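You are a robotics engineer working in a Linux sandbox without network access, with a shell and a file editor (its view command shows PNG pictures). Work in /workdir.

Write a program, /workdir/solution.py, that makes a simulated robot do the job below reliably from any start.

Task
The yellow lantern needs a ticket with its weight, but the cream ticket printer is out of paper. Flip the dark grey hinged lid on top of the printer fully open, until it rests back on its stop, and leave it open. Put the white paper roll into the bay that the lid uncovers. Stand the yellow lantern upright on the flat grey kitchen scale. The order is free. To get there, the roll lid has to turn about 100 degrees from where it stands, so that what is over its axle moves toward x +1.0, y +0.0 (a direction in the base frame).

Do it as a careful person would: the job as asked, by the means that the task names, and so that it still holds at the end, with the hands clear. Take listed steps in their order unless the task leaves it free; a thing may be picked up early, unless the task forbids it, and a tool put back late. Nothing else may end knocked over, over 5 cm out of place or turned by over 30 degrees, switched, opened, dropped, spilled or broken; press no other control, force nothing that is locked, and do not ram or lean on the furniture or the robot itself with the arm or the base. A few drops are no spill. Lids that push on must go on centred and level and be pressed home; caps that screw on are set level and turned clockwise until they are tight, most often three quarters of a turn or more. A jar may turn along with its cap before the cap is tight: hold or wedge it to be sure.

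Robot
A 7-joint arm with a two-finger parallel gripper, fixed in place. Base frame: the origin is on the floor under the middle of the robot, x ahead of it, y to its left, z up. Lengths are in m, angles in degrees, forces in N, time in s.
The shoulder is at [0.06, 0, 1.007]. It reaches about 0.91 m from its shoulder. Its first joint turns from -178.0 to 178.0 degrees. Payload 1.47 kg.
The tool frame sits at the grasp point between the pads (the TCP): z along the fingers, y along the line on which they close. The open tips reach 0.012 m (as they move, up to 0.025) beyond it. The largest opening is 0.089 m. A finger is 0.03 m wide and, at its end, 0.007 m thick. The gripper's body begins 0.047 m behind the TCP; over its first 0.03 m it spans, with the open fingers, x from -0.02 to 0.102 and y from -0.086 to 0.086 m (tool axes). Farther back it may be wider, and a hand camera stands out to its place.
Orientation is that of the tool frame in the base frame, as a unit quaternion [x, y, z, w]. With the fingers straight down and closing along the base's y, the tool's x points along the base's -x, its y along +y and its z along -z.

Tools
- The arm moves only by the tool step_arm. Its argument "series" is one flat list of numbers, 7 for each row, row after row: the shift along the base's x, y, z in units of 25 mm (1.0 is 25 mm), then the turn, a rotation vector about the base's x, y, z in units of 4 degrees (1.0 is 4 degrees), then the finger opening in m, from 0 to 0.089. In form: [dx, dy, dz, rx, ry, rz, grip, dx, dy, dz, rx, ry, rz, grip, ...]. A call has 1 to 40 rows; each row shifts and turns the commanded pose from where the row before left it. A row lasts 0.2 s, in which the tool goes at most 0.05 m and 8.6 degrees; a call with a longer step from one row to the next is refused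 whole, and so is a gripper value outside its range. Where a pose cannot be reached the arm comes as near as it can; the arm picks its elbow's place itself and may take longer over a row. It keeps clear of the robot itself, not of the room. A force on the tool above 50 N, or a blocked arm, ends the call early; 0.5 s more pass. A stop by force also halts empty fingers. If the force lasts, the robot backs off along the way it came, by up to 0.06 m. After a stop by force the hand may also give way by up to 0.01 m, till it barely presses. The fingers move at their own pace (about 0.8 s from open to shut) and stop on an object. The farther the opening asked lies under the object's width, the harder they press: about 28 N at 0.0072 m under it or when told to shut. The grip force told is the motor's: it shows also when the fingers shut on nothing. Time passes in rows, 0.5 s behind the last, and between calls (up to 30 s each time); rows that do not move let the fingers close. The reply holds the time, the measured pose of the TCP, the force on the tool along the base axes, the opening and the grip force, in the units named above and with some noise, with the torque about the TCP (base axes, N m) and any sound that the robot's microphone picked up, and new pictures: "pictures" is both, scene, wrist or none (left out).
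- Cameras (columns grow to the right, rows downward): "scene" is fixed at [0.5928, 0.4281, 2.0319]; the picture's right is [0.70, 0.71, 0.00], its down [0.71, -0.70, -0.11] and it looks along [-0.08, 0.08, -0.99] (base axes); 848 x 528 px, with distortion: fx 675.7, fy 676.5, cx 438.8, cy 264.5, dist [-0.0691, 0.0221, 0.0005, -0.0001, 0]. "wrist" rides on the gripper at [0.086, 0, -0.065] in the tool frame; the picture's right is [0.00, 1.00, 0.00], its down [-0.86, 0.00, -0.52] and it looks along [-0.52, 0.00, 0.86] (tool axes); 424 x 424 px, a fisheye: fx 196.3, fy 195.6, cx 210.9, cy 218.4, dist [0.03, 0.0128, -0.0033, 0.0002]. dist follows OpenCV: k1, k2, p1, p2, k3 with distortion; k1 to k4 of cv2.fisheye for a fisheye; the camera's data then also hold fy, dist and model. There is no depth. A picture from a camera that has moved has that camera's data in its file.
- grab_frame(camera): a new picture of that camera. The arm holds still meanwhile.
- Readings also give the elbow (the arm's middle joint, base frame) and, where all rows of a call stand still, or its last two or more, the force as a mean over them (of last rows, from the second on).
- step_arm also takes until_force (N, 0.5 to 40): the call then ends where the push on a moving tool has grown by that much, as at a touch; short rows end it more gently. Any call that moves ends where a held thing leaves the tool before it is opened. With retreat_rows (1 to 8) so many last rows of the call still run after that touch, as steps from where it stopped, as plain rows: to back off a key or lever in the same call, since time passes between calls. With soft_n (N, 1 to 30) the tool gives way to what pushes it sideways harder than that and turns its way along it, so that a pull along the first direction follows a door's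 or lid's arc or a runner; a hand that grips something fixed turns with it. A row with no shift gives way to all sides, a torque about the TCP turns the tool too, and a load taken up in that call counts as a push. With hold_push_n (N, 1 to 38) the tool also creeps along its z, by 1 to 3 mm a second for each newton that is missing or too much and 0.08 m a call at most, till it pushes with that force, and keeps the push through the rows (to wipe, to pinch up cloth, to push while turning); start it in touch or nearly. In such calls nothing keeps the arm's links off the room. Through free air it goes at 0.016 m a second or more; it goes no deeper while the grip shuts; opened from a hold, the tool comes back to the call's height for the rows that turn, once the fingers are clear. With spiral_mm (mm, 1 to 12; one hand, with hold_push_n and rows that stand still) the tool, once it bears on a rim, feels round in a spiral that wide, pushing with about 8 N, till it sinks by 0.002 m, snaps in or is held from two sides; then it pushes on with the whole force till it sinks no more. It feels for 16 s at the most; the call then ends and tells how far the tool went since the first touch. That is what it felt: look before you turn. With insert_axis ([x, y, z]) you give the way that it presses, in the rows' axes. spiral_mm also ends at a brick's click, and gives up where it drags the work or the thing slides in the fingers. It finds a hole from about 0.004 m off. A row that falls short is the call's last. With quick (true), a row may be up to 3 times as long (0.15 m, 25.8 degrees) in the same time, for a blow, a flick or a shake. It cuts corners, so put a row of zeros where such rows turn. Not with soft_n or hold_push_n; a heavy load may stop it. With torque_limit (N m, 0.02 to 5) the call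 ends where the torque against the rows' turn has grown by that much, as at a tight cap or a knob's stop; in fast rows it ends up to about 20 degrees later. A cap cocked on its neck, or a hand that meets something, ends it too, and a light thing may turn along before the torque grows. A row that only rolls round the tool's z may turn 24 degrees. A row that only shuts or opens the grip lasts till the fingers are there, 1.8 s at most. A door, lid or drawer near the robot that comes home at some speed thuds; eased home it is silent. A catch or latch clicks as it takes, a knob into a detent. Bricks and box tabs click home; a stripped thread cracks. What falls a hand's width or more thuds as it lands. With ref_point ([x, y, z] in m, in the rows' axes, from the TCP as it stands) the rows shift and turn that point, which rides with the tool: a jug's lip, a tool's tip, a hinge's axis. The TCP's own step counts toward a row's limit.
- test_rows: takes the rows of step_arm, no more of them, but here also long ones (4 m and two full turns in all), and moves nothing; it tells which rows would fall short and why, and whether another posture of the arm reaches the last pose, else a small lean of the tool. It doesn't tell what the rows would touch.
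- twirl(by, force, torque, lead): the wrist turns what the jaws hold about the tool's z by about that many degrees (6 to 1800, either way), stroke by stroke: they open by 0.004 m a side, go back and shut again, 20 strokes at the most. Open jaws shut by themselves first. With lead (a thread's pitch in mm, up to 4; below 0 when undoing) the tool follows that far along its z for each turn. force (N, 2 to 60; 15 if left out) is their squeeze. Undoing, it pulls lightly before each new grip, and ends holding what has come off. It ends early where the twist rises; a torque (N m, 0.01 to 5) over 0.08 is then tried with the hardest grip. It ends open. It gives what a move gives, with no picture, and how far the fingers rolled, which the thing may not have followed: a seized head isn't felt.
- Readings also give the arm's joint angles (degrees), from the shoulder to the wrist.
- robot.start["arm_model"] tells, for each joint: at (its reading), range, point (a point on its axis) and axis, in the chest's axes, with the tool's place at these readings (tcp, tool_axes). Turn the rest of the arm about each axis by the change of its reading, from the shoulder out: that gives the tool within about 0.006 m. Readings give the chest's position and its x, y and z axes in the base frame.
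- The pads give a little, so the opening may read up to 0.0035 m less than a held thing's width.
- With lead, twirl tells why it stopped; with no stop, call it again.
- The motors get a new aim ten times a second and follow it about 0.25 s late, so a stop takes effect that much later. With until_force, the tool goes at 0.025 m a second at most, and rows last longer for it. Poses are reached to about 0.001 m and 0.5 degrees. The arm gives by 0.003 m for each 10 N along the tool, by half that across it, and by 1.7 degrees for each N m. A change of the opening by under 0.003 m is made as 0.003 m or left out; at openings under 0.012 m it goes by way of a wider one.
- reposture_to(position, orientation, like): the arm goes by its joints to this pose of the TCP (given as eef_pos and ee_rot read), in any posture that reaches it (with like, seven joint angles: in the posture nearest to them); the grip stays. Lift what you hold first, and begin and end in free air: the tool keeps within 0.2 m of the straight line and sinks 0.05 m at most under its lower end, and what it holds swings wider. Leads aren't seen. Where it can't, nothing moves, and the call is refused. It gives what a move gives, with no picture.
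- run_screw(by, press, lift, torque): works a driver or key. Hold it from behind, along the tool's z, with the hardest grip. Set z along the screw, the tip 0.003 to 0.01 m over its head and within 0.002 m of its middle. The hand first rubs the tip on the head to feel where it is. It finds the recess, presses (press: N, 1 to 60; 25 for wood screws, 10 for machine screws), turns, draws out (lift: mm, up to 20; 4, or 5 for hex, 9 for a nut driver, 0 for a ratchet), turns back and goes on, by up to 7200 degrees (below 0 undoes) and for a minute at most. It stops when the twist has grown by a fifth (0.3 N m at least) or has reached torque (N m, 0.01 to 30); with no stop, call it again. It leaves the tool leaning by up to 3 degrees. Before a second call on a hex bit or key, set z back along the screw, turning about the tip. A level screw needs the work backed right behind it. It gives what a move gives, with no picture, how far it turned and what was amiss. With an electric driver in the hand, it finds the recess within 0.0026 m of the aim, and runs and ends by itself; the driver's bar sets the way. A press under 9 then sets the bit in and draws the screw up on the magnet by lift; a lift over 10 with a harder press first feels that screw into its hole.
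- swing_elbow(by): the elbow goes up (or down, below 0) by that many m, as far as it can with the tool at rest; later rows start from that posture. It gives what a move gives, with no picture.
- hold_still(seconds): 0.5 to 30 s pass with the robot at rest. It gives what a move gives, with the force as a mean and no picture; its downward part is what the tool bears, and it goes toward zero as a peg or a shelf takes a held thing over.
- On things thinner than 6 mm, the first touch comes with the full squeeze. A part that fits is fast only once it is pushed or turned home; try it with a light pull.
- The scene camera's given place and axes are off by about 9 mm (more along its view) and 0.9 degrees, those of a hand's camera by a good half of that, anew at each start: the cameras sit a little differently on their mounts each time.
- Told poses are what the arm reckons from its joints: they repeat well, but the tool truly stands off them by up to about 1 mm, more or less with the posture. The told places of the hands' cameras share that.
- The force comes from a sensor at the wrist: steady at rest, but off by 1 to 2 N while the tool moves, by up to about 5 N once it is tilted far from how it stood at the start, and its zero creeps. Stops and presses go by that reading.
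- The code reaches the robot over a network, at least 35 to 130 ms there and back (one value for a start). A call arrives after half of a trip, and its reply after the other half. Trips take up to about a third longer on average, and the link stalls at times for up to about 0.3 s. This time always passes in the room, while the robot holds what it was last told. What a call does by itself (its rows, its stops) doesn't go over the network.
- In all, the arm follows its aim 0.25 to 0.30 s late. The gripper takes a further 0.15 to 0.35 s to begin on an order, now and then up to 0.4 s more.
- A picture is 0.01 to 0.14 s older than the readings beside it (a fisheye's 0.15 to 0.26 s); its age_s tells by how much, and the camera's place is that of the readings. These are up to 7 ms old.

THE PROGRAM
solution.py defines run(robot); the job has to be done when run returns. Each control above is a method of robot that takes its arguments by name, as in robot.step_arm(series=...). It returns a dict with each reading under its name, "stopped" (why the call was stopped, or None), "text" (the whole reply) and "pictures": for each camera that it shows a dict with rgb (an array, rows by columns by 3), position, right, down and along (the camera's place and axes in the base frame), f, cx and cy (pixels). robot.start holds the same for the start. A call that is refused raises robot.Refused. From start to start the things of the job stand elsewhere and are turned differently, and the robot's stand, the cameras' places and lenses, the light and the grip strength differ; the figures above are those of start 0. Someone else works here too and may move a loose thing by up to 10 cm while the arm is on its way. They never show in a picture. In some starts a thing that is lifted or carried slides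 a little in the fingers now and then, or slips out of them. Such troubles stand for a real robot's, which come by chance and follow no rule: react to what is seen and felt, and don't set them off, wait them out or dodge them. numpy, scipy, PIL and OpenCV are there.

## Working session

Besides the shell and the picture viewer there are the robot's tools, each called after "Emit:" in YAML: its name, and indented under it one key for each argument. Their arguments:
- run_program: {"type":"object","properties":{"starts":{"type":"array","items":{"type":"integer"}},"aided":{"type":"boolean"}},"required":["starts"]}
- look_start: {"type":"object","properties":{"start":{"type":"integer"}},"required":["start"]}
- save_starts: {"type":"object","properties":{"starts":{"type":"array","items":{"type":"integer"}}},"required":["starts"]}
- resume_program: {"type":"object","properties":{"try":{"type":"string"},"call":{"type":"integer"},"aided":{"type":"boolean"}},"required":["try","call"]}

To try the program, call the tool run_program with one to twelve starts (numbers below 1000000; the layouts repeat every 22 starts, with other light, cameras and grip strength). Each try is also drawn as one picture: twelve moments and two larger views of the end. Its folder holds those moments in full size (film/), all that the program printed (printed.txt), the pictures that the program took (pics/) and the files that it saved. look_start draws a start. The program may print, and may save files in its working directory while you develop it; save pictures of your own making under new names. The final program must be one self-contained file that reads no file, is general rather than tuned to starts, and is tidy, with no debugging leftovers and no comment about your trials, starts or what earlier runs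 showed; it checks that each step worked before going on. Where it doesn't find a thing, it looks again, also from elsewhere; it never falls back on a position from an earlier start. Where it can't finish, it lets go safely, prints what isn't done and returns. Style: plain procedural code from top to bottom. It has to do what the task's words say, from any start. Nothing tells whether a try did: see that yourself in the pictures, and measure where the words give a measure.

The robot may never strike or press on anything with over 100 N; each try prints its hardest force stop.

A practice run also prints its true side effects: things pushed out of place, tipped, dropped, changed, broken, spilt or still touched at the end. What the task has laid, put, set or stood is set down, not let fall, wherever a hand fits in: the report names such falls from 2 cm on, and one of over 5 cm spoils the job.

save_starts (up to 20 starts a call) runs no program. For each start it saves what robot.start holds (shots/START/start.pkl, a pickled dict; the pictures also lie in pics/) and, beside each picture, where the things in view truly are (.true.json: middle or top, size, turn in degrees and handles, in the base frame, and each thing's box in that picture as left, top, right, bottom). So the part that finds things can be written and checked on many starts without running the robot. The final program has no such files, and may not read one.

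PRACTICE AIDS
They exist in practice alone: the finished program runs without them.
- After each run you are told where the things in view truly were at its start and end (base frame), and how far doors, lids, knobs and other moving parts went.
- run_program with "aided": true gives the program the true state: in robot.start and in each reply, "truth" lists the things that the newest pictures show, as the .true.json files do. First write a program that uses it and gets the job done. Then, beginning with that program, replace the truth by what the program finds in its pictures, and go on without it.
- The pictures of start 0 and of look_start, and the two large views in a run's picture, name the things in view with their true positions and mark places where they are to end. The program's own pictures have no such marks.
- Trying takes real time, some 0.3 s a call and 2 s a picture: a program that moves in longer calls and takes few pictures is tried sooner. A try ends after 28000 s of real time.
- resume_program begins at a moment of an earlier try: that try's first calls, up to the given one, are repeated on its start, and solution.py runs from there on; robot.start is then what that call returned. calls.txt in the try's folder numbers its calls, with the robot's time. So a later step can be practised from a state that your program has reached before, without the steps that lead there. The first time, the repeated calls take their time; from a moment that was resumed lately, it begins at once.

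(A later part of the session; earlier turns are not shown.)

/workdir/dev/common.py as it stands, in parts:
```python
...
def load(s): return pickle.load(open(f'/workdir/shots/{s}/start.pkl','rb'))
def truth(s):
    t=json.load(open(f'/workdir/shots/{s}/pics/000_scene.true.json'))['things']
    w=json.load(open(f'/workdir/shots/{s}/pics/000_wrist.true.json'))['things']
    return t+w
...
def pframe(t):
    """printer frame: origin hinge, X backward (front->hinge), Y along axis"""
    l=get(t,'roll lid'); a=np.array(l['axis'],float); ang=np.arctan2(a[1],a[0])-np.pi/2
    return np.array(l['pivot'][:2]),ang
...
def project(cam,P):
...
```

```bash
cd /workdir && cat > dev/lib.py <<'E'
import numpy as np, cv2, pickle
from scipy.spatial.transform import Rotation as Rot
np.set_printoptions(precision=4,suppress=True,linewidth=200)
S={}
def tool(az,tilt,roll=0):
    return Rot.from_euler('ZYZ',[az,-tilt,0],degrees=True).as_matrix()@np.diag([1,-1,-1.])@Rot.from_euler('z',roll,degrees=True).as_matrix()
def note(r,tag=''):
    S['r']=r;S['p']=np.array(r['eef_pos']);S['R']=Rot.from_quat(r['ee_rot']).as_matrix()
    print(tag,'t',r['t'],'P',toP(S['p']),'F',r['force'],'T',r['wrist_torque'],'w',r['width'],r['grip_force'],'q',r['joint angles'],'stop',r['stopped'])
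    for k,c in r.get('pictures',{}).items():
        S.setdefault('log',[]).append(dict(c,tag=tag,name=k,p=S['p'],R=S['R'],truth=r.get('truth'),width=r['width']))
    return r
def frame(truth):
    l=[x for x in truth if x['name']=='roll lid'][0]
    S['ang']=round((np.degrees(np.arctan2(l['axis'][1],l['axis'][0]))-90)/45)*45
    S['o']=np.r_[l['pivot'][:2],0];S['Q']=Rot.from_euler('z',S['ang'],degrees=True).as_matrix()
def W(p): return S['o']+S['Q']@np.array(p,float)
def toP(p): return S['Q'].T@(np.array(p)-S['o'])
def TP(az,tilt,roll=0): return tool(az+S['ang'],tilt,roll)
def path(robot,poses,grip,step=0.03,turn=7,tag='',**kw):
    p,R=S['p'],S['R'];rows=[]
    for q,Q in poses:
        d=q-p;w=Rot.from_matrix(Q@R.T).as_rotvec(degrees=True)
        n=int(max(1,np.ceil(np.linalg.norm(d)/step),np.ceil(np.linalg.norm(w)/turn)))
        rows+=[np.r_[d/n/0.025,w/n/4,grip]]*n;p,R=q,Q
    for i in range(0,len(rows),40):
        r=note(robot.step_arm(series=[float(x) for x in np.ravel(rows[i:i+40])],**kw),tag)
        if r['stopped']: print(r['text']);break
    return r
def move(robot,p,R,grip,**kw): return path(robot,[(p,R)],grip,**kw)
def snap(robot,cam='wrist',tag=''): return note(robot.grab_frame(camera=cam),tag)
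def save(): pickle.dump(S.get('log'),open('log.pkl','wb'))
def stage(robot):
    move(robot,W([-0.5,-0.1,max(1.27,S['p'][2])]),S['R'],0.089,tag='stage')
    p=W([-0.42,-0.05,1.22]);az=np.degrees(np.arctan2(p[1],p[0]-0.06))
    note(robot.reposture_to(position=list(p),orientation=list(Rot.from_matrix(tool(az,25)).as_quat()),like=[az,-20,0,100,0,70,0]),'repost')
E
cat > dev/e1.py <<'E'
def run(robot):
    T=robot.start['truth'];frame(T);note(robot.start,'start')
    stage(robot)
    print(S['r']['text'])
    snap(robot,tag='over');snap(robot,'scene',tag='over')
    for p,a,t in (([-0.25,0,1.15],20,35),([-0.17,0,1.08],15,35),([-0.2,0,1.04],10,60),([-0.24,0,1.04],10,75),([-0.25,0.05,1.1],0,55),([-0.25,-0.1,1.08],40,60),([-0.3,0.1,1.15],40,50),([-0.3,0.25,1.1],50,50)):
        move(robot,W(p),TP(a,t),0.089,tag='v')
        snap(robot,tag=str((p,a,t)))
    snap(robot,'scene',tag='over')
    L=np.array([x for x in T if 'lantern' in x['name']][0]['centre']);az=np.degrees(np.arctan2(L[1],L[0]-.06));u=np.array([np.cos(np.radians(az)),np.sin(np.radians(az)),0])
    for back,z,t in ((0,1.2,30),(0.03,1.09,30),(0.1,1.05,55),(0.11,1.0,70)):
        move(robot,np.r_[(L-back*u)[:2],z],tool(az,t),0.089,tag='l')
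        snap(robot,tag='lantern')
    snap(robot,'scene',tag='over')
    move(robot,S['p']+[0,0,0.15],tool(az,40),0.0,tag='l')
    move(robot,S['p'],S['R'],0.0,tag='l')
    snap(robot,tag='shut');snap(robot,'scene',tag='shut')
    save()
E
cat dev/lib.py dev/e1.py > solution.py
```

```text
(no output)
```

Emit:
run_program:
  starts: [12]
  aided: true

```text
start 12: the program crashed; ended at 6 s after 3 calls; force stops 0; side effects: none; picture: runs/003_start12/film.png
truly, at the start (base frame, m): roll lid middle [0.793, -0.169, 0.99], turned to -0.0 degrees (shut 0.0, open 100.0); ticket paper roll middle [0.554, -0.109, 0.93], turned 163.0 degrees; yellow tealight lantern middle [0.629, 0.319, 0.967], turned 133.0 degrees; kitchen scale pan top [0.84, 0.178, 0.918], turned -135.0 degrees; olive cockroach spray can middle [0.315, -0.382, 1.215], turned -153.0 degrees
truly, at the end (base frame, m): roll lid middle [0.793, -0.169, 0.99], turned to -0.0 degrees (shut 0.0, open 100.0); ticket paper roll middle [0.554, -0.109, 0.93], turned 163.0 degrees; yellow tealight lantern middle [0.629, 0.319, 0.967], turned 133.0 degrees; kitchen scale pan top [0.84, 0.178, 0.918], turned -135.0 degrees; clear key middle [0.703, -0.101, 0.992], slid to -0.0 (shut 0.0, open 0.003); print key middle [0.735, -0.07, 0.992], slid to -0.0 (shut 0.0, open 0.003); printer power switch middle [0.816, 0.011, 0.991], slid to 0.0 (shut 0.0, open 0.012); kitchen scale tare button middle [0.728, 0.213, 0.919], slid to -0.0 (shut 0.0, open 0.002); olive cockroach spray can middle [0.682, -0.265, 1.017], turned -135.0 degrees; price ticket printer middle [0.786, -0.079, 1.017], turned -135.0 degrees
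truly, parts that move: roll lid turns from 0 (shut) to 100 (open) degrees: -0 at the start, -0 to -0 on the way, -0 at the end; clear key slides from 0 (shut) to 3 (open) mm: -0 at the start, -0 to -0 on the way, -0 at the end; print key slides from 0 (shut) to 3 (open) mm: -0 at the start, -0 to -0 on the way, -0 at the end; printer power switch slides from 0 (shut) to 12 (open) mm: 0 at the start, 0 to 0 on the way, 0 at the end; kitchen scale tare button slides from 0 (shut) to 2 (open) mm: -0 at the start, -0 to -0 on the way, -0 at the end
start t 0.0 P [-0.5044 -0.1778  1.259 ] F [0.0, 0.0, 0.0] T [0.0, 0.0, 0.0] w 0.0887 0.0 q [72.9, -34.1, -36.0, 87.0, -22.3, 119.8, -149.6] stop None
stage t 1.4 P [-0.5009 -0.0996  1.2705] F [0.0, 0.1, 0.2] T [0.0, 0.0, 0.0] w 0.0887 0.0 q [79.9, -17.1, -50.1, 73.8, -14.7, 116.7, -155.7] stop None
repost t 5.2 P [-0.4202 -0.05    1.2202] F [-0.2, -0.1, 0.1] T [0.0, -0.02, 0.01] w 0.0887 0.2 q [5.7, -21.0, -0.1, 105.0, 0.0, 71.0, 0.0] stop None
t: 5.2
eef_pos: [0.5075, 0.0438, 1.2202]
ee_rot: [0.975, 0.048, 0.215, -0.011]
force: [-0.2, -0.1, 0.1]
wrist_torque: [0.0, -0.02, 0.01]
width: 0.0887
grip_force: 0.2
joint angles: [5.7, -21.0, -0.1, 105.0, 0.0, 71.0, 0.0]
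elbow: [0.005, -0.0061, 1.2989]
chest position: [0.0002, 0.0, 1.0069]
chest axes: [[1.0, 0.0, 0.0], [0.0, 1.0, 0.0], [0.0, 0.0, 1.0]]
Traceback (most recent call last):
  File "solution.py", line 41, in run
    snap(robot,tag='over');snap(robot,'scene',tag='over')
    ~~~~^^^^^^^^^^^^^^^^^^
  File "solution.py", line 31, in snap
    def snap(robot,cam='wrist',tag=''): return note(robot.grab_frame(camera=cam),tag)
                                               ~~~~^^^^^^^^^^^^^^^^^^^^^^^^^^^^^^^^^^
  File "solution.py", line 8, in note
    S['r']=r;S['p']=np.array(r['eef_pos']);S['R']=Rot.from_quat(r['ee_rot']).as_matrix()
                             ~^^^^^^^^^^^
KeyError: 'eef_pos'
```

```bash
cd /workdir && python3 - <<'E'
s=open('dev/lib.py').read()
s=s.replace("""    S['r']=r;S['p']=np.array(r['eef_pos']);S['R']=Rot.from_quat(r['ee_rot']).as_matrix()
    print(tag""","""    if 'eef_pos' in r:
      S['r']=r;S['p']=np.array(r['eef_pos']);S['R']=Rot.from_quat(r['ee_rot']).as_matrix()
      print(tag""").replace("width=r['width']","width=S['r']['width']")
open('dev/lib.py','w').write(s)
E
sed -i "s/    print(S\['r'\]\['text'\])/    print(snap(robot,tag='over')['text'])/; s/snap(robot,tag='over');snap(robot,'scene'/snap(robot,'scene'/" dev/e1.py
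cat dev/lib.py dev/e1.py > solution.py
```

```text
(no output)
```

Emit:
run_program:
  starts: [12]
  aided: true

```text
start 12: the program ran to its end; ended at 31 s after 34 calls; force stops 0; side effects: none; picture: runs/004_start12/film.png
truly, at the start (base frame, m): roll lid middle [0.793, -0.169, 0.99], turned to -0.0 degrees (shut 0.0, open 100.0); ticket paper roll middle [0.554, -0.109, 0.93], turned 163.0 degrees; yellow tealight lantern middle [0.629, 0.319, 0.967], turned 133.0 degrees; kitchen scale pan top [0.84, 0.178, 0.918], turned -135.0 degrees; olive cockroach spray can middle [0.315, -0.382, 1.215], turned -153.0 degrees
truly, at the end (base frame, m): roll lid middle [0.793, -0.169, 0.99], turned to -0.0 degrees (shut 0.0, open 100.0); ticket paper roll middle [0.554, -0.109, 0.93], turned 163.0 degrees; yellow tealight lantern middle [0.718, 0.347, 0.967], turned 132.0 degrees; kitchen scale pan top [0.84, 0.178, 0.918], turned -135.0 degrees; kitchen scale tare button middle [0.728, 0.213, 0.919], slid to -0.0 (shut 0.0, open 0.002); kitchen scale middle [0.827, 0.191, 0.909], turned -135.0 degrees; printer power switch middle [0.816, 0.011, 0.991], slid to 0.0 (shut 0.0, open 0.012); print key middle [0.735, -0.07, 0.992], slid to -0.0 (shut 0.0, open 0.003); clear key middle [0.703, -0.101, 0.992], slid to -0.0 (shut 0.0, open 0.003)
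truly, parts that move: roll lid turns from 0 (shut) to 100 (open) degrees: -0 at the start, -0 to -0 on the way, -0 at the end; clear key slides from 0 (shut) to 3 (open) mm: -0 at the start, -0 to -0 on the way, -0 at the end; print key slides from 0 (shut) to 3 (open) mm: -0 at the start, -0 to -0 on the way, -0 at the end; printer power switch slides from 0 (shut) to 12 (open) mm: 0 at the start, 0 to 0 on the way, 0 at the end; kitchen scale tare button slides from 0 (shut) to 2 (open) mm: -0 at the start, -0 to -0 on the way, -0 at the end; test box door turns from 0 (shut) to 115 (open) degrees: 0 at the start, 0 to 0 on the way, 0 at the end
59 ] F [0.0, 0.0, 0.0] T [0.0, 0.0, 0.0] w 0.0887 0.0 q [72.9, -34.1, -36.0, 87.0, -22.3, 119.8, -149.6] stop None
stage t 1.4 P [-0.5009 -0.0996  1.2705] F [0.0, 0.1, 0.2] T [0.0, 0.0, 0.0] w 0.0887 0.0 q [79.9, -17.1, -50.1, 73.8, -14.7, 116.7, -155.7] stop None
repost t 5.2 P [-0.4202 -0.05    1.2202] F [-0.2, -0.1, 0.1] T [0.0, -0.02, 0.01] w 0.0887 0.2 q [5.7, -21.0, -0.1, 105.0, 0.0, 71.0, 0.0] stop None
taken
v t 7.6 P [-0.25    0.0001  1.1509] F [-0.1, 0.4, 0.1] T [-0.06, -0.02, -0.01] w 0.0887 0.0 q [-2.1, 1.4, 2.4, 98.5, -19.0, 49.3, 34.0] stop None
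v t 9.3 P [-0.1696 -0.0005  1.079 ] F [-0.2, 0.1, -0.3] T [-0.03, -0.04, 0.02] w 0.0887 0.1 q [-4.6, 14.2, -0.6, 93.9, -21.2, 41.3, 36.7] stop None
v t 11.1 P [-0.2009  0.0002  1.0401] F [0.1, 0.1, -0.3] T [-0.05, -0.03, 0.0] w 0.0887 0.1 q [8.4, 8.5, -11.7, 113.2, -82.7, 26.5, 101.1] stop None
v t 12.4 P [-0.2399  0.0004  1.0407] F [-0.3, -0.1, 0.1] T [-0.01, -0.01, 0.05] w 0.0887 0.1 q [14.1, 4.1, -9.4, 123.0, -111.4, 41.1, 130.3] stop None
v t 14.0 P [-0.2504  0.0503  1.0993] F [-0.3, 0.0, -0.5] T [-0.06, -0.07, 0.04] w 0.0887 0.2 q [15.4, 9.8, -5.1, 100.7, -59.6, 50.2, 87.7] stop None
v t 16.1 P [-0.2496 -0.101   1.0796] F [-0.2, -0.3, -0.7] T [-0.01, -0.1, 0.03] w 0.0887 0.1 q [25.6, -14.4, -48.7, 136.4, -67.0, -10.0, 49.0] stop None
v t 18.6 P [-0.3004  0.1005  1.151 ] F [-0.2, 0.3, -0.1] T [-0.04, -0.03, -0.02] w 0.0887 0.1 q [56.8, 1.8, -50.5, 108.3, -20.6, 22.5, 27.5] stop None
v t 20.7 P [-0.2994  0.2496  1.0994] F [-0.4, -0.2, 0.0] T [0.0, -0.04, 0.03] w 0.0887 0.1 q [36.9, 29.8, -29.5, 82.6, 12.9, 21.6, 2.8] stop None
l t 23.4 P [-0.5293  0.2308  1.2008] F [-0.1, 0.4, 0.0] T [-0.05, -0.02, -0.03] w 0.0887 0.0 q [46.2, 15.6, -21.4, 71.6, 7.5, 63.6, -3.9] stop None
l t 25.0 P [-0.5366  0.2011  1.0897] F [-0.3, 0.1, 0.1] T [-0.03, -0.04, -0.01] w 0.0887 0.0 q [48.3, 6.2, -20.0, 101.6, 3.4, 42.3, -2.4] stop None
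l t 26.7 P [-0.5565  0.1348  1.0496] F [-0.7, 0.5, -0.3] T [-0.04, -0.08, -0.08] w 0.0887 0.1 q [32.6, -9.5, -7.3, 141.3, -21.8, -6.8, 18.6] stop None
l t 28.3 P [-0.5581  0.1245  1.0014] F [-0.1, -0.1, 0.3] T [-0.02, 0.02, 0.02] w 0.0887 0.1 q [5.9, 4.4, 24.0, 151.7, 1.4, -45.5, -2.5] stop None
l t 30.3 P [-0.558   0.1245  1.1498] F [-0.2, 0.1, -0.3] T [0.01, -0.06, -0.01] w 0.0 21.9 q [55.8, -16.7, -23.8, 120.1, -13.3, 35.4, 9.4] stop None
l t 31.1 P [-0.5581  0.1244  1.1503] F [-0.2, -0.2, 0.2] T [0.01, 0.0, 0.01] w 0.0 21.4 q [55.8, -16.8, -23.7, 120.0, -13.2, 35.5, 9.3] stop None
```

```bash
cd /workdir && ls runs/004_start12 runs/004_start12/* | head -70; cat > dev/mont.py <<'E'
import pickle,sys,cv2,numpy as np
log=pickle.load(open(sys.argv[1]+'/log.pkl','rb'))
name=sys.argv[2]; idx=[int(x) for x in sys.argv[3].split(',')] if len(sys.argv)>3 and sys.argv[3]!='all' else None
sc=float(sys.argv[4]) if len(sys.argv)>4 else 1; cols=int(sys.argv[5]) if len(sys.argv)>5 else 4
ims=[]
for i,c in enumerate(log):
    if c['name']!=name or (idx and i not in idx): continue
    im=cv2.resize(np.ascontiguousarray(c['rgb'][:,:,::-1]),None,fx=sc,fy=sc,interpolation=cv2.INTER_CUBIC)
    im=(255*(im/255.)**0.75).astype(np.uint8)
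    cv2.putText(im,f"{i} {c.get('tag','')}"[:30],(5,18),0,0.55,(0,255,255),1);ims.append(im)
while len(ims)%cols: ims.append(ims[0]*0)
cv2.imwrite('/workdir/dev/m.png',np.vstack([np.hstack(ims[i:i+cols]) for i in range(0,len(ims),cols)]))
E
python3 dev/mont.py runs/004_start12 wrist all 1 4
```

```text
runs/004_start12/calls.txt
runs/004_start12/film.png
runs/004_start12/log.pkl
runs/004_start12/printed.txt
runs/004_start12/solution.py

runs/004_start12:
calls.txt
film
film.png
log.pkl
pics
printed.txt
solution.py

runs/004_start12/film:
00_0s.png
01_5s.png
02_6s.png
03_6s.png
04_11s.png
05_16s.png
06_21s.png
07_27s.png
08_28s.png
09_28s.png
10_31s.png
11_31s.png

runs/004_start12/pics:
000_scene.json
000_scene.png
000_wrist.json
000_wrist.png
004_wrist.json
004_wrist.png
005_scene.json
005_scene.png
007_wrist.json
007_wrist.png
009_wrist.json
009_wrist.png
012_wrist.json
012_wrist.png
014_wrist.json
014_wrist.png
016_wrist.json
016_wrist.png
018_wrist.json
018_wrist.png
021_wrist.json
021_wrist.png
023_wrist.json
023_wrist.png
024_scene.json
024_scene.png
026_wrist.json
026_wrist.png
028_wrist.json
028_wrist.png
031_wrist.json
031_wrist.png
033_wrist.json
033_wrist.png
034_scene.json
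034_scene.png
037_wrist.json
037_wrist.png
038_scene.json
038_scene.png
```

View /workdir/dev/m.png

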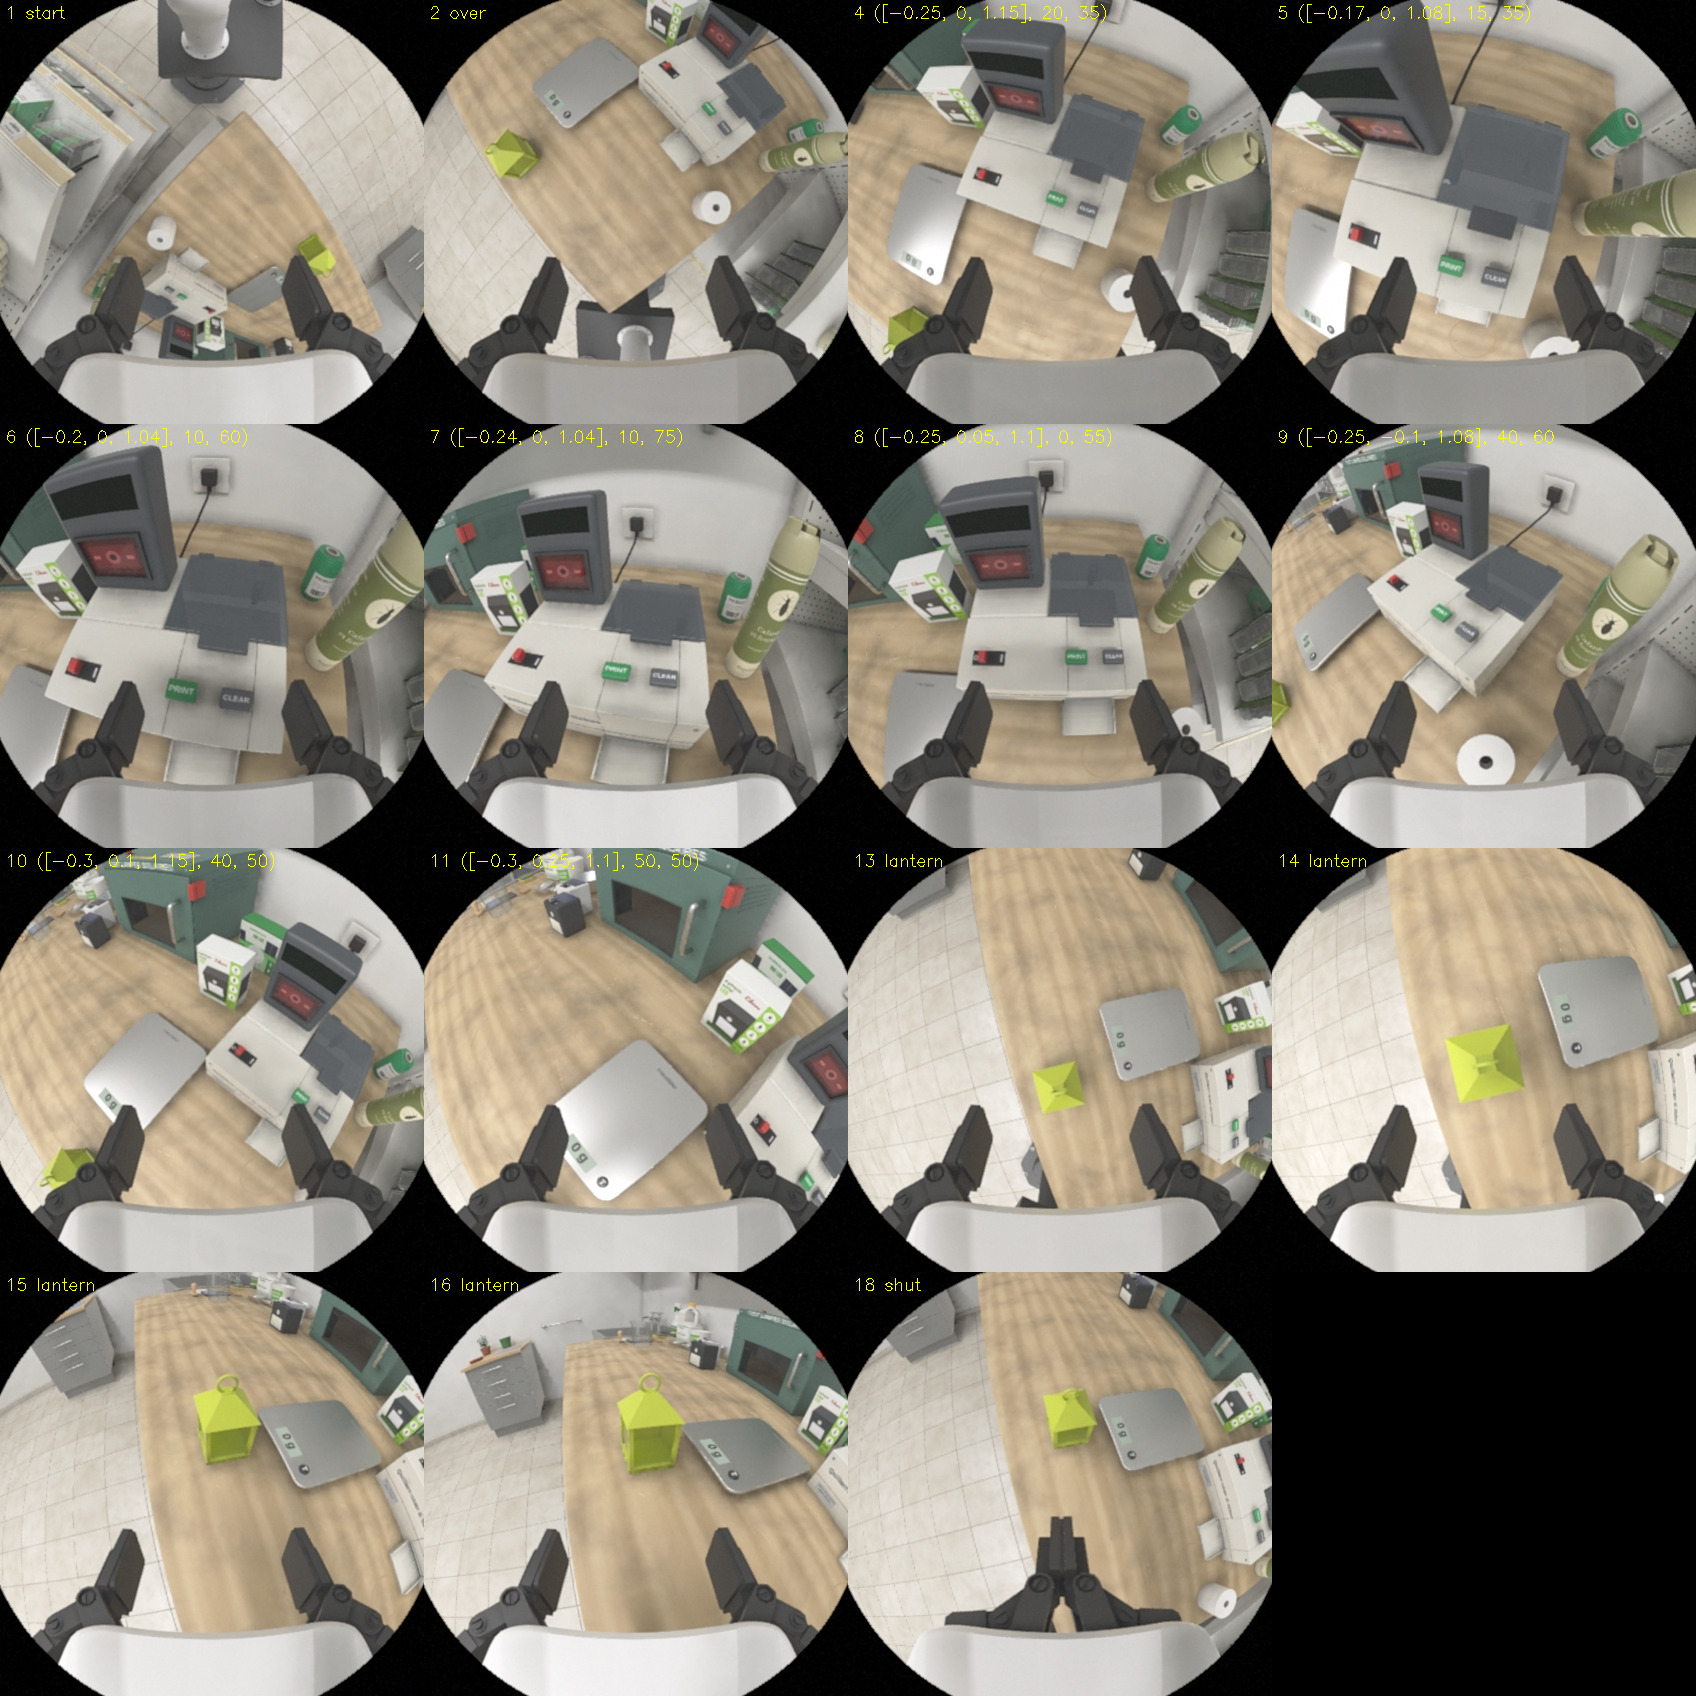

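View /workdir/runs/004_start12/film.png

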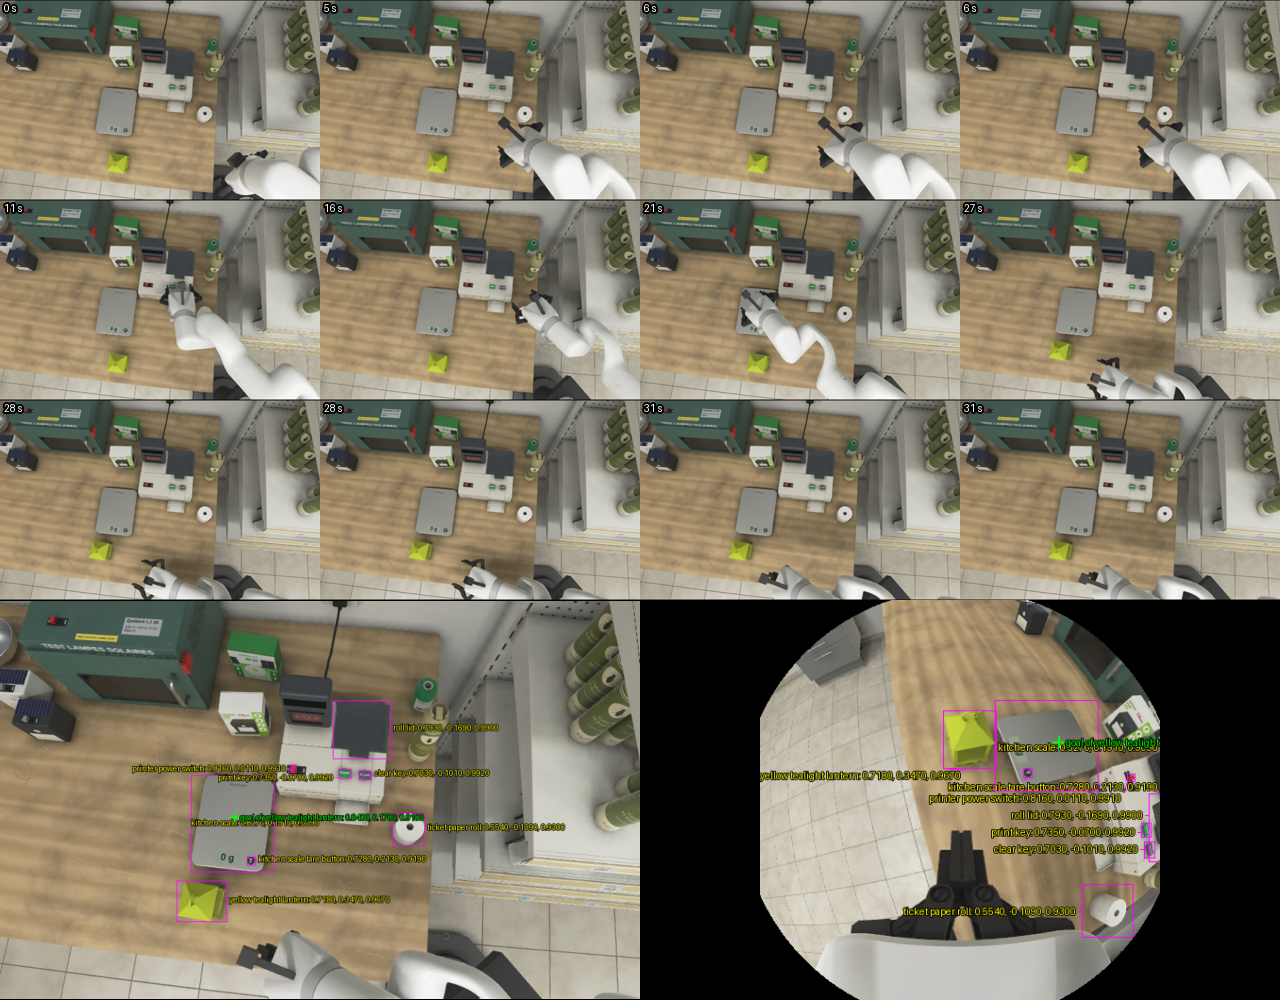

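```bash
cd /workdir/dev && cat >> common.py <<'E'
from scipy.spatial.transform import Rotation as Rot
def loadlog(run): return pickle.load(open(f'/workdir/runs/{run}/log.pkl','rb'))
def virt(cam,P,half,n=600,gamma=0.7):
    """pinhole view centred on P, spanning +-half metres at P's distance"""
    z=np.array(P,float)-cam['position'];d=np.linalg.norm(z);z/=d
    x=np.array(cam['right'])-z*(z@cam['right']);x/=np.linalg.norm(x);y=np.cross(z,x)
    g=(np.arange(n)-n/2)/(n/2)*half
    pts=np.array(P)+g[None,:,None]*x+g[:,None,None]*y
    uv=project(cam,pts.reshape(-1,3)).reshape(n,n,2).astype(np.float32)
    im=cv2.remap(np.ascontiguousarray(cam['rgb'][:,:,::-1]),uv[...,0],uv[...,1],cv2.INTER_CUBIC)
    v=dict(position=cam['position'],right=x,down=y,along=z,f=d/half*n/2,fy=d/half*n/2,cx=n/2,cy=n/2,dist=np.zeros(5),model='radial')
    return (255*(im/255.)**gamma).astype(np.uint8),v
def Wf(o,a):
    Q=Rot.from_euler('z',a).as_matrix()
    return lambda p: np.r_[o,0]+np.array(p,float)@Q.T
E
python3 - <<'E'
from common import *
L=loadlog('004_start12');o,a=pframe(truth(12));W=Wf(o,a)
ims=[virt(L[i],W([-0.11,0,0.99]),0.09,560)[0] for i in (5,6,7,9)]
ims+=[virt(L[i],[0.718,0.347,0.967],0.085,560)[0] for i in (15,16)]
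cv2.imwrite('a.png',np.vstack([np.hstack(ims[:3]),np.hstack(ims[3:])]))
E
```

```text
(no output)
```

View /workdir/dev/a.png

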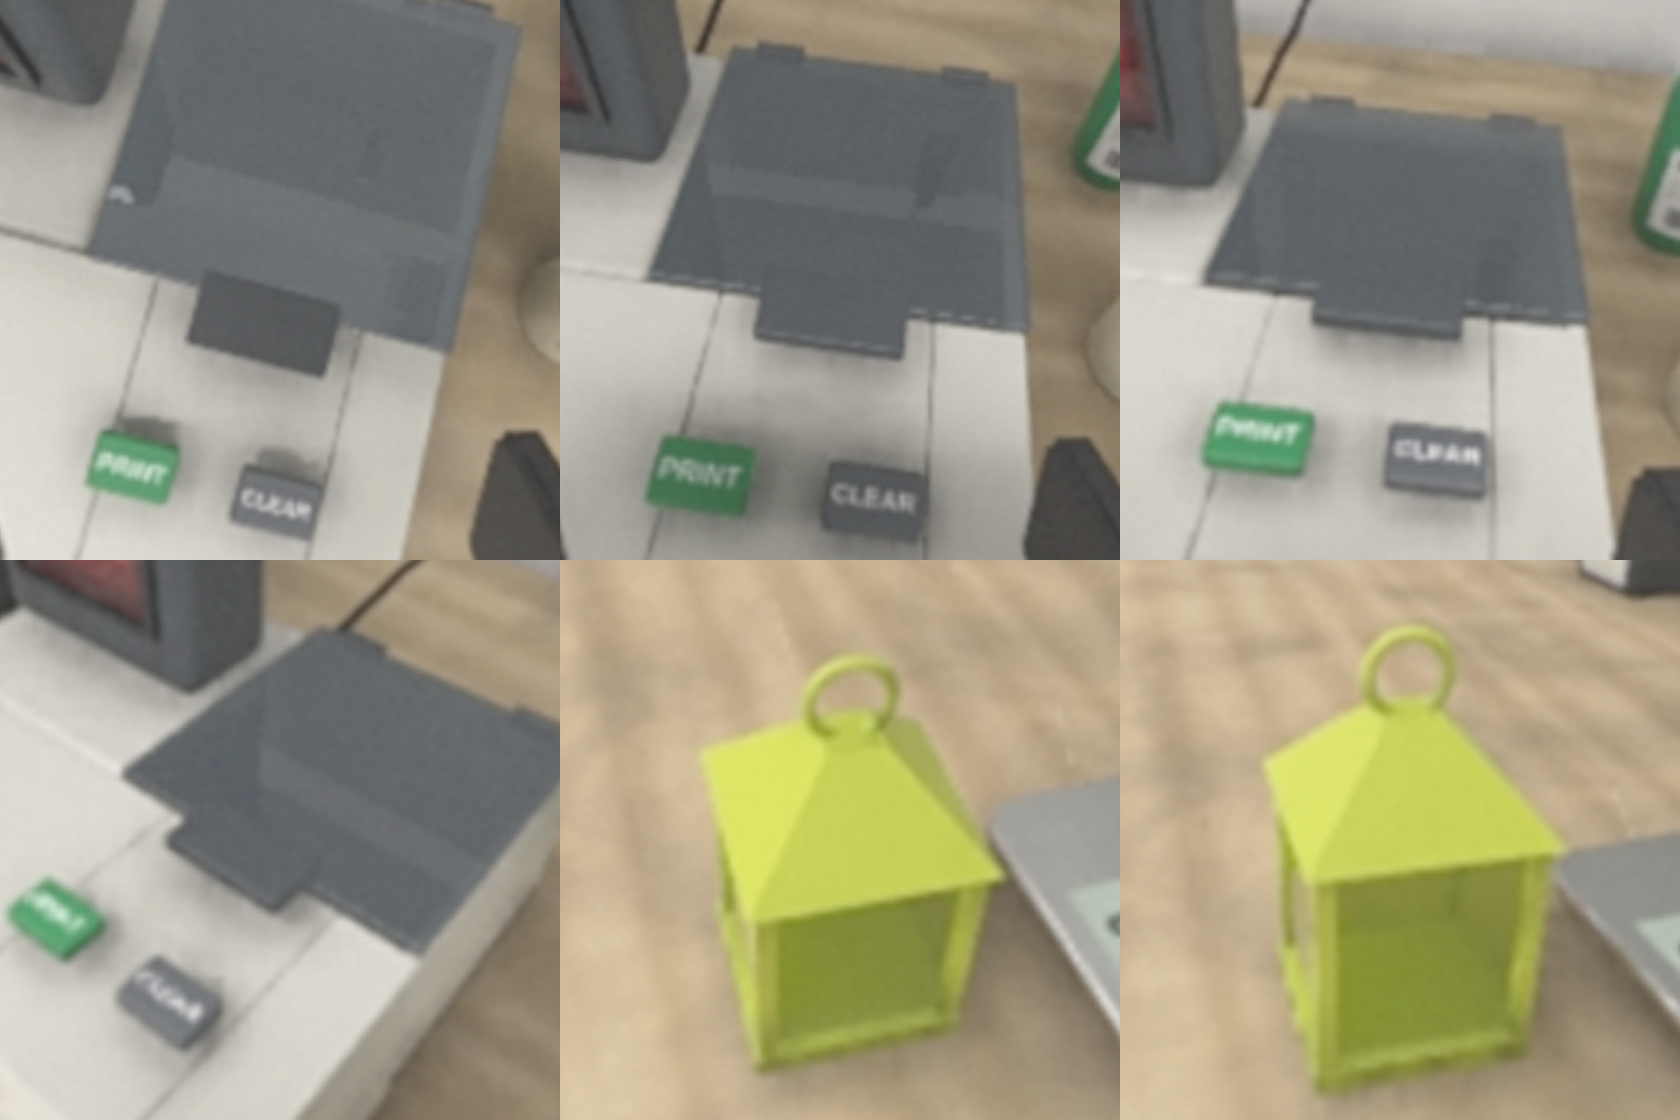

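```bash
cd /workdir/dev && cat >> common.py <<'E'
from scipy.optimize import least_squares
def rays(cam,uv):
    uv=np.atleast_2d(np.array(uv,float));x=(uv[:,0]-cam['cx'])/cam['f'];y=(uv[:,1]-cam['cy'])/cam['fy'];k=cam['dist']
    if cam['model']=='fisheye':
        d=np.hypot(x,y);t=d.copy()
        for _ in range(12): t=d/(1+k[0]*t**2+k[1]*t**4+k[2]*t**6+k[3]*t**8)
        v=np.c_[x/np.maximum(d,1e-9)*np.sin(t),y/np.maximum(d,1e-9)*np.sin(t),np.cos(t)]
    else:
        K=np.eye(3);n=cv2.undistortPoints(np.c_[x,y][:,None],K,np.array(k,float))[:,0];v=np.c_[n,np.ones(len(n))];v/=np.linalg.norm(v,axis=1)[:,None]
    return v@np.array([cam['right'],cam['down'],cam['along']])
def corrected(cam,x):
    A=np.array([cam['right'],cam['down'],cam['along']]).T
    B=A@Rot.from_rotvec(x[3:6]).as_matrix()
    return dict(cam,position=cam['position']+A@x[:3],right=B[:,0],down=B[:,1],along=B[:,2])
def tri(cams,uvs):
    A=np.zeros((3,3));b=np.zeros(3)
    for c,uv in zip(cams,uvs):
        d=rays(c,uv)[0];M=np.eye(3)-np.outer(d,d);A+=M;b+=M@c['position']
    p=np.linalg.solve(A,b)
    return p,[float(np.linalg.norm(project(c,p)[0]-uv).round(1)) for c,uv in zip(cams,uvs)]
def handeye(cams,plane_z=(0.9,0.99)):
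    """SIFT on top-down rectified views, then epipolar fit"""
    sift=cv2.SIFT_create(contrastThreshold=0.02);F=[]
    for c in cams:
        g=cv2.resize(cv2.cvtColor(np.ascontiguousarray(c['rgb']),cv2.COLOR_RGB2GRAY),None,fx=2,fy=2,interpolation=cv2.INTER_CUBIC)
        m=np.zeros(g.shape,np.uint8);cv2.circle(m,(424,424),400,255,-1);m[500:]=0
        k,d=sift.detectAndCompute(g,m);F.append(((np.array([p.pt for p in k])+0.25)/2-0.5,d))
    pairs=[]
    for i in range(len(cams)):
        for j in range(i):
            mm=[a for a,b in cv2.BFMatcher().knnMatch(F[i][1],F[j][1],k=2) if a.distance<0.7*b.distance]
            if len(mm)>5: pairs.append((i,j,F[i][0][[a.queryIdx for a in mm]],F[j][0][[a.trainIdx for a in mm]]))
    def f(x):
        C=[corrected(c,x) for c in cams];out=[]
        for i,j,a,b in pairs:
            da,db=rays(C[i],a),rays(C[j],b);t=C[i]['position']-C[j]['position'];t/=np.linalg.norm(t)
            na,nb=np.cross(t,da),np.cross(t,db)
            out.append(196*np.sum(na*db,1)/np.sqrt(np.sum(na**2,1)+np.sum(nb**2,1)))
        return np.concatenate(out)
    x=np.zeros(6)
    for s in (2,0.7,0.3):
        r=least_squares(f,x,loss='cauchy',f_scale=s,x_scale=0.01);x=r.x
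    e=f(x);J=r.jac
    print('matches',len(e),'median',np.median(abs(f(x*0))),'->',np.median(abs(e)),'x',(x[:3]*1000).round(1),np.degrees(x[3:]).round(2),'sd',(0.3*np.sqrt(np.diag(np.linalg.inv(J.T@J)))*[1e3,1e3,1e3,57,57,57]).round(2))
    return x
E
python3 - <<'E'
from common import *
np.set_printoptions(precision=4,suppress=True,linewidth=200)
L=loadlog('004_start12');o,a=pframe(truth(12));W=Wf(o,a)
x=handeye([L[i] for i in (2,4,5,6,7,8,9,10,11,13,14)]);np.save('x004.npy',x)
pk={'lidFL':{5:(88,250),6:(88,280),7:(84,283),9:(123,215)},'lidFR':{5:(447,352),6:(470,331),7:(468,322),9:(417,395)},
'lidBR':{5:(521,29),6:(455,85),7:(440,127)},'lidBL':{6:(172,47),7:(165,100),9:(325,70)},
'tabFL':{5:(189,342),6:(195,333),7:(192,313),9:(167,279)},'tabFR':{5:(323,376),6:(343,352),7:(344,328),9:(275,342)},
'tabBL':{5:(207,271),6:(207,263),9:(209,252)},'tabBR':{5:(340,305),6:(345,281),9:(316,310)},
'print':{5:(133,469),6:(139,473),7:(138,433),9:(56,354)},'clear':{5:(277,504),6:(314,496),7:(317,454),9:(170,439)}}
for k,v in pk.items():
    cs=[];uv=[]
    for i,p in v.items():
        V=virt(L[i],W([-0.11,0,0.99]),0.09,560)[1];d=rays(V,p)[0]
        uv.append(project(L[i],L[i]['position']+d)[0]);cs.append(corrected(L[i],x))
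    p,e=tri(cs,uv);print(k,toP(p,o,a),p[2].round(4),e)
c=L[5];print(c['R'].T@(c['position']-c['p']),c['R'].T@np.array([c['right'],c['down'],c['along']]).T, c['age_s'])
for i in (2,4,6,9,14):
    c=L[i];print(c['R'].T@(c['position']-c['p']),(c['R'].T@c['along']))
ims=[cv2.resize(np.ascontiguousarray(L[i]['rgb'][:300,:,::-1]),None,fx=2,fy=2,interpolation=cv2.INTER_CUBIC) for i in (4,7,8,9)]
cv2.imwrite('a.png',np.vstack([np.hstack(ims[:2]),np.hstack(ims[2:])]))
E
```

```text
matches 1713 median 0.6208141797542482 -> 0.42048813108912286 x [-0.6  1.7 -0.4] [-0.18  0.19  0.34] sd [0.3  0.29 0.28 0.03 0.03 0.03]
lidFL [-0.1184  0.0619] 0.9839 [0.3, 0.7, 0.3, 0.5]
lidFR [-0.1213 -0.0603] 0.9884 [0.7, 1.3, 0.2, 0.5]
lidBR [-0.0056 -0.0602] 0.9912 [0.2, 0.6, 0.5]
lidBL [0.0016 0.061 ] 0.9856 [0.3, 0.6, 0.4]
tabFL [-0.1385  0.0218] 0.9958 [0.3, 0.5, 0.9, 0.3]
tabFR [-0.1386 -0.0209] 0.9974 [0.4, 0.6, 0.4, 0.4]
tabBL [-0.1156  0.0225] 0.9928 [0.3, 3.2, 2.0]
tabBR [-0.1157 -0.0207] 0.9946 [0.2, 2.6, 1.8]
print [-0.179  0.028] 0.9931 [0.4, 0.4, 0.8, 0.4]
clear [-0.1788 -0.0167] 0.9928 [0.4, 1.0, 0.8, 0.2]
[ 0.0866  0.0009 -0.0646] [[ 0.0001 -0.8566 -0.5158]
 [ 1.     -0.0003  0.0008]
 [-0.0009 -0.5159  0.8566]] 0.162
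[ 0.0868  0.0007 -0.0641] [-0.5165  0.0034  0.8563]
[ 0.0865  0.0011 -0.0636] [-0.5161  0.0013  0.8565]
[ 0.0866  0.0011 -0.0643] [-0.5163  0.0027  0.8563]
[ 0.0865 -0.0001 -0.0645] [-0.5168  0.0011  0.8561]
[ 0.0865  0.001  -0.064 ] [-0.5183  0.0022  0.8552]
```

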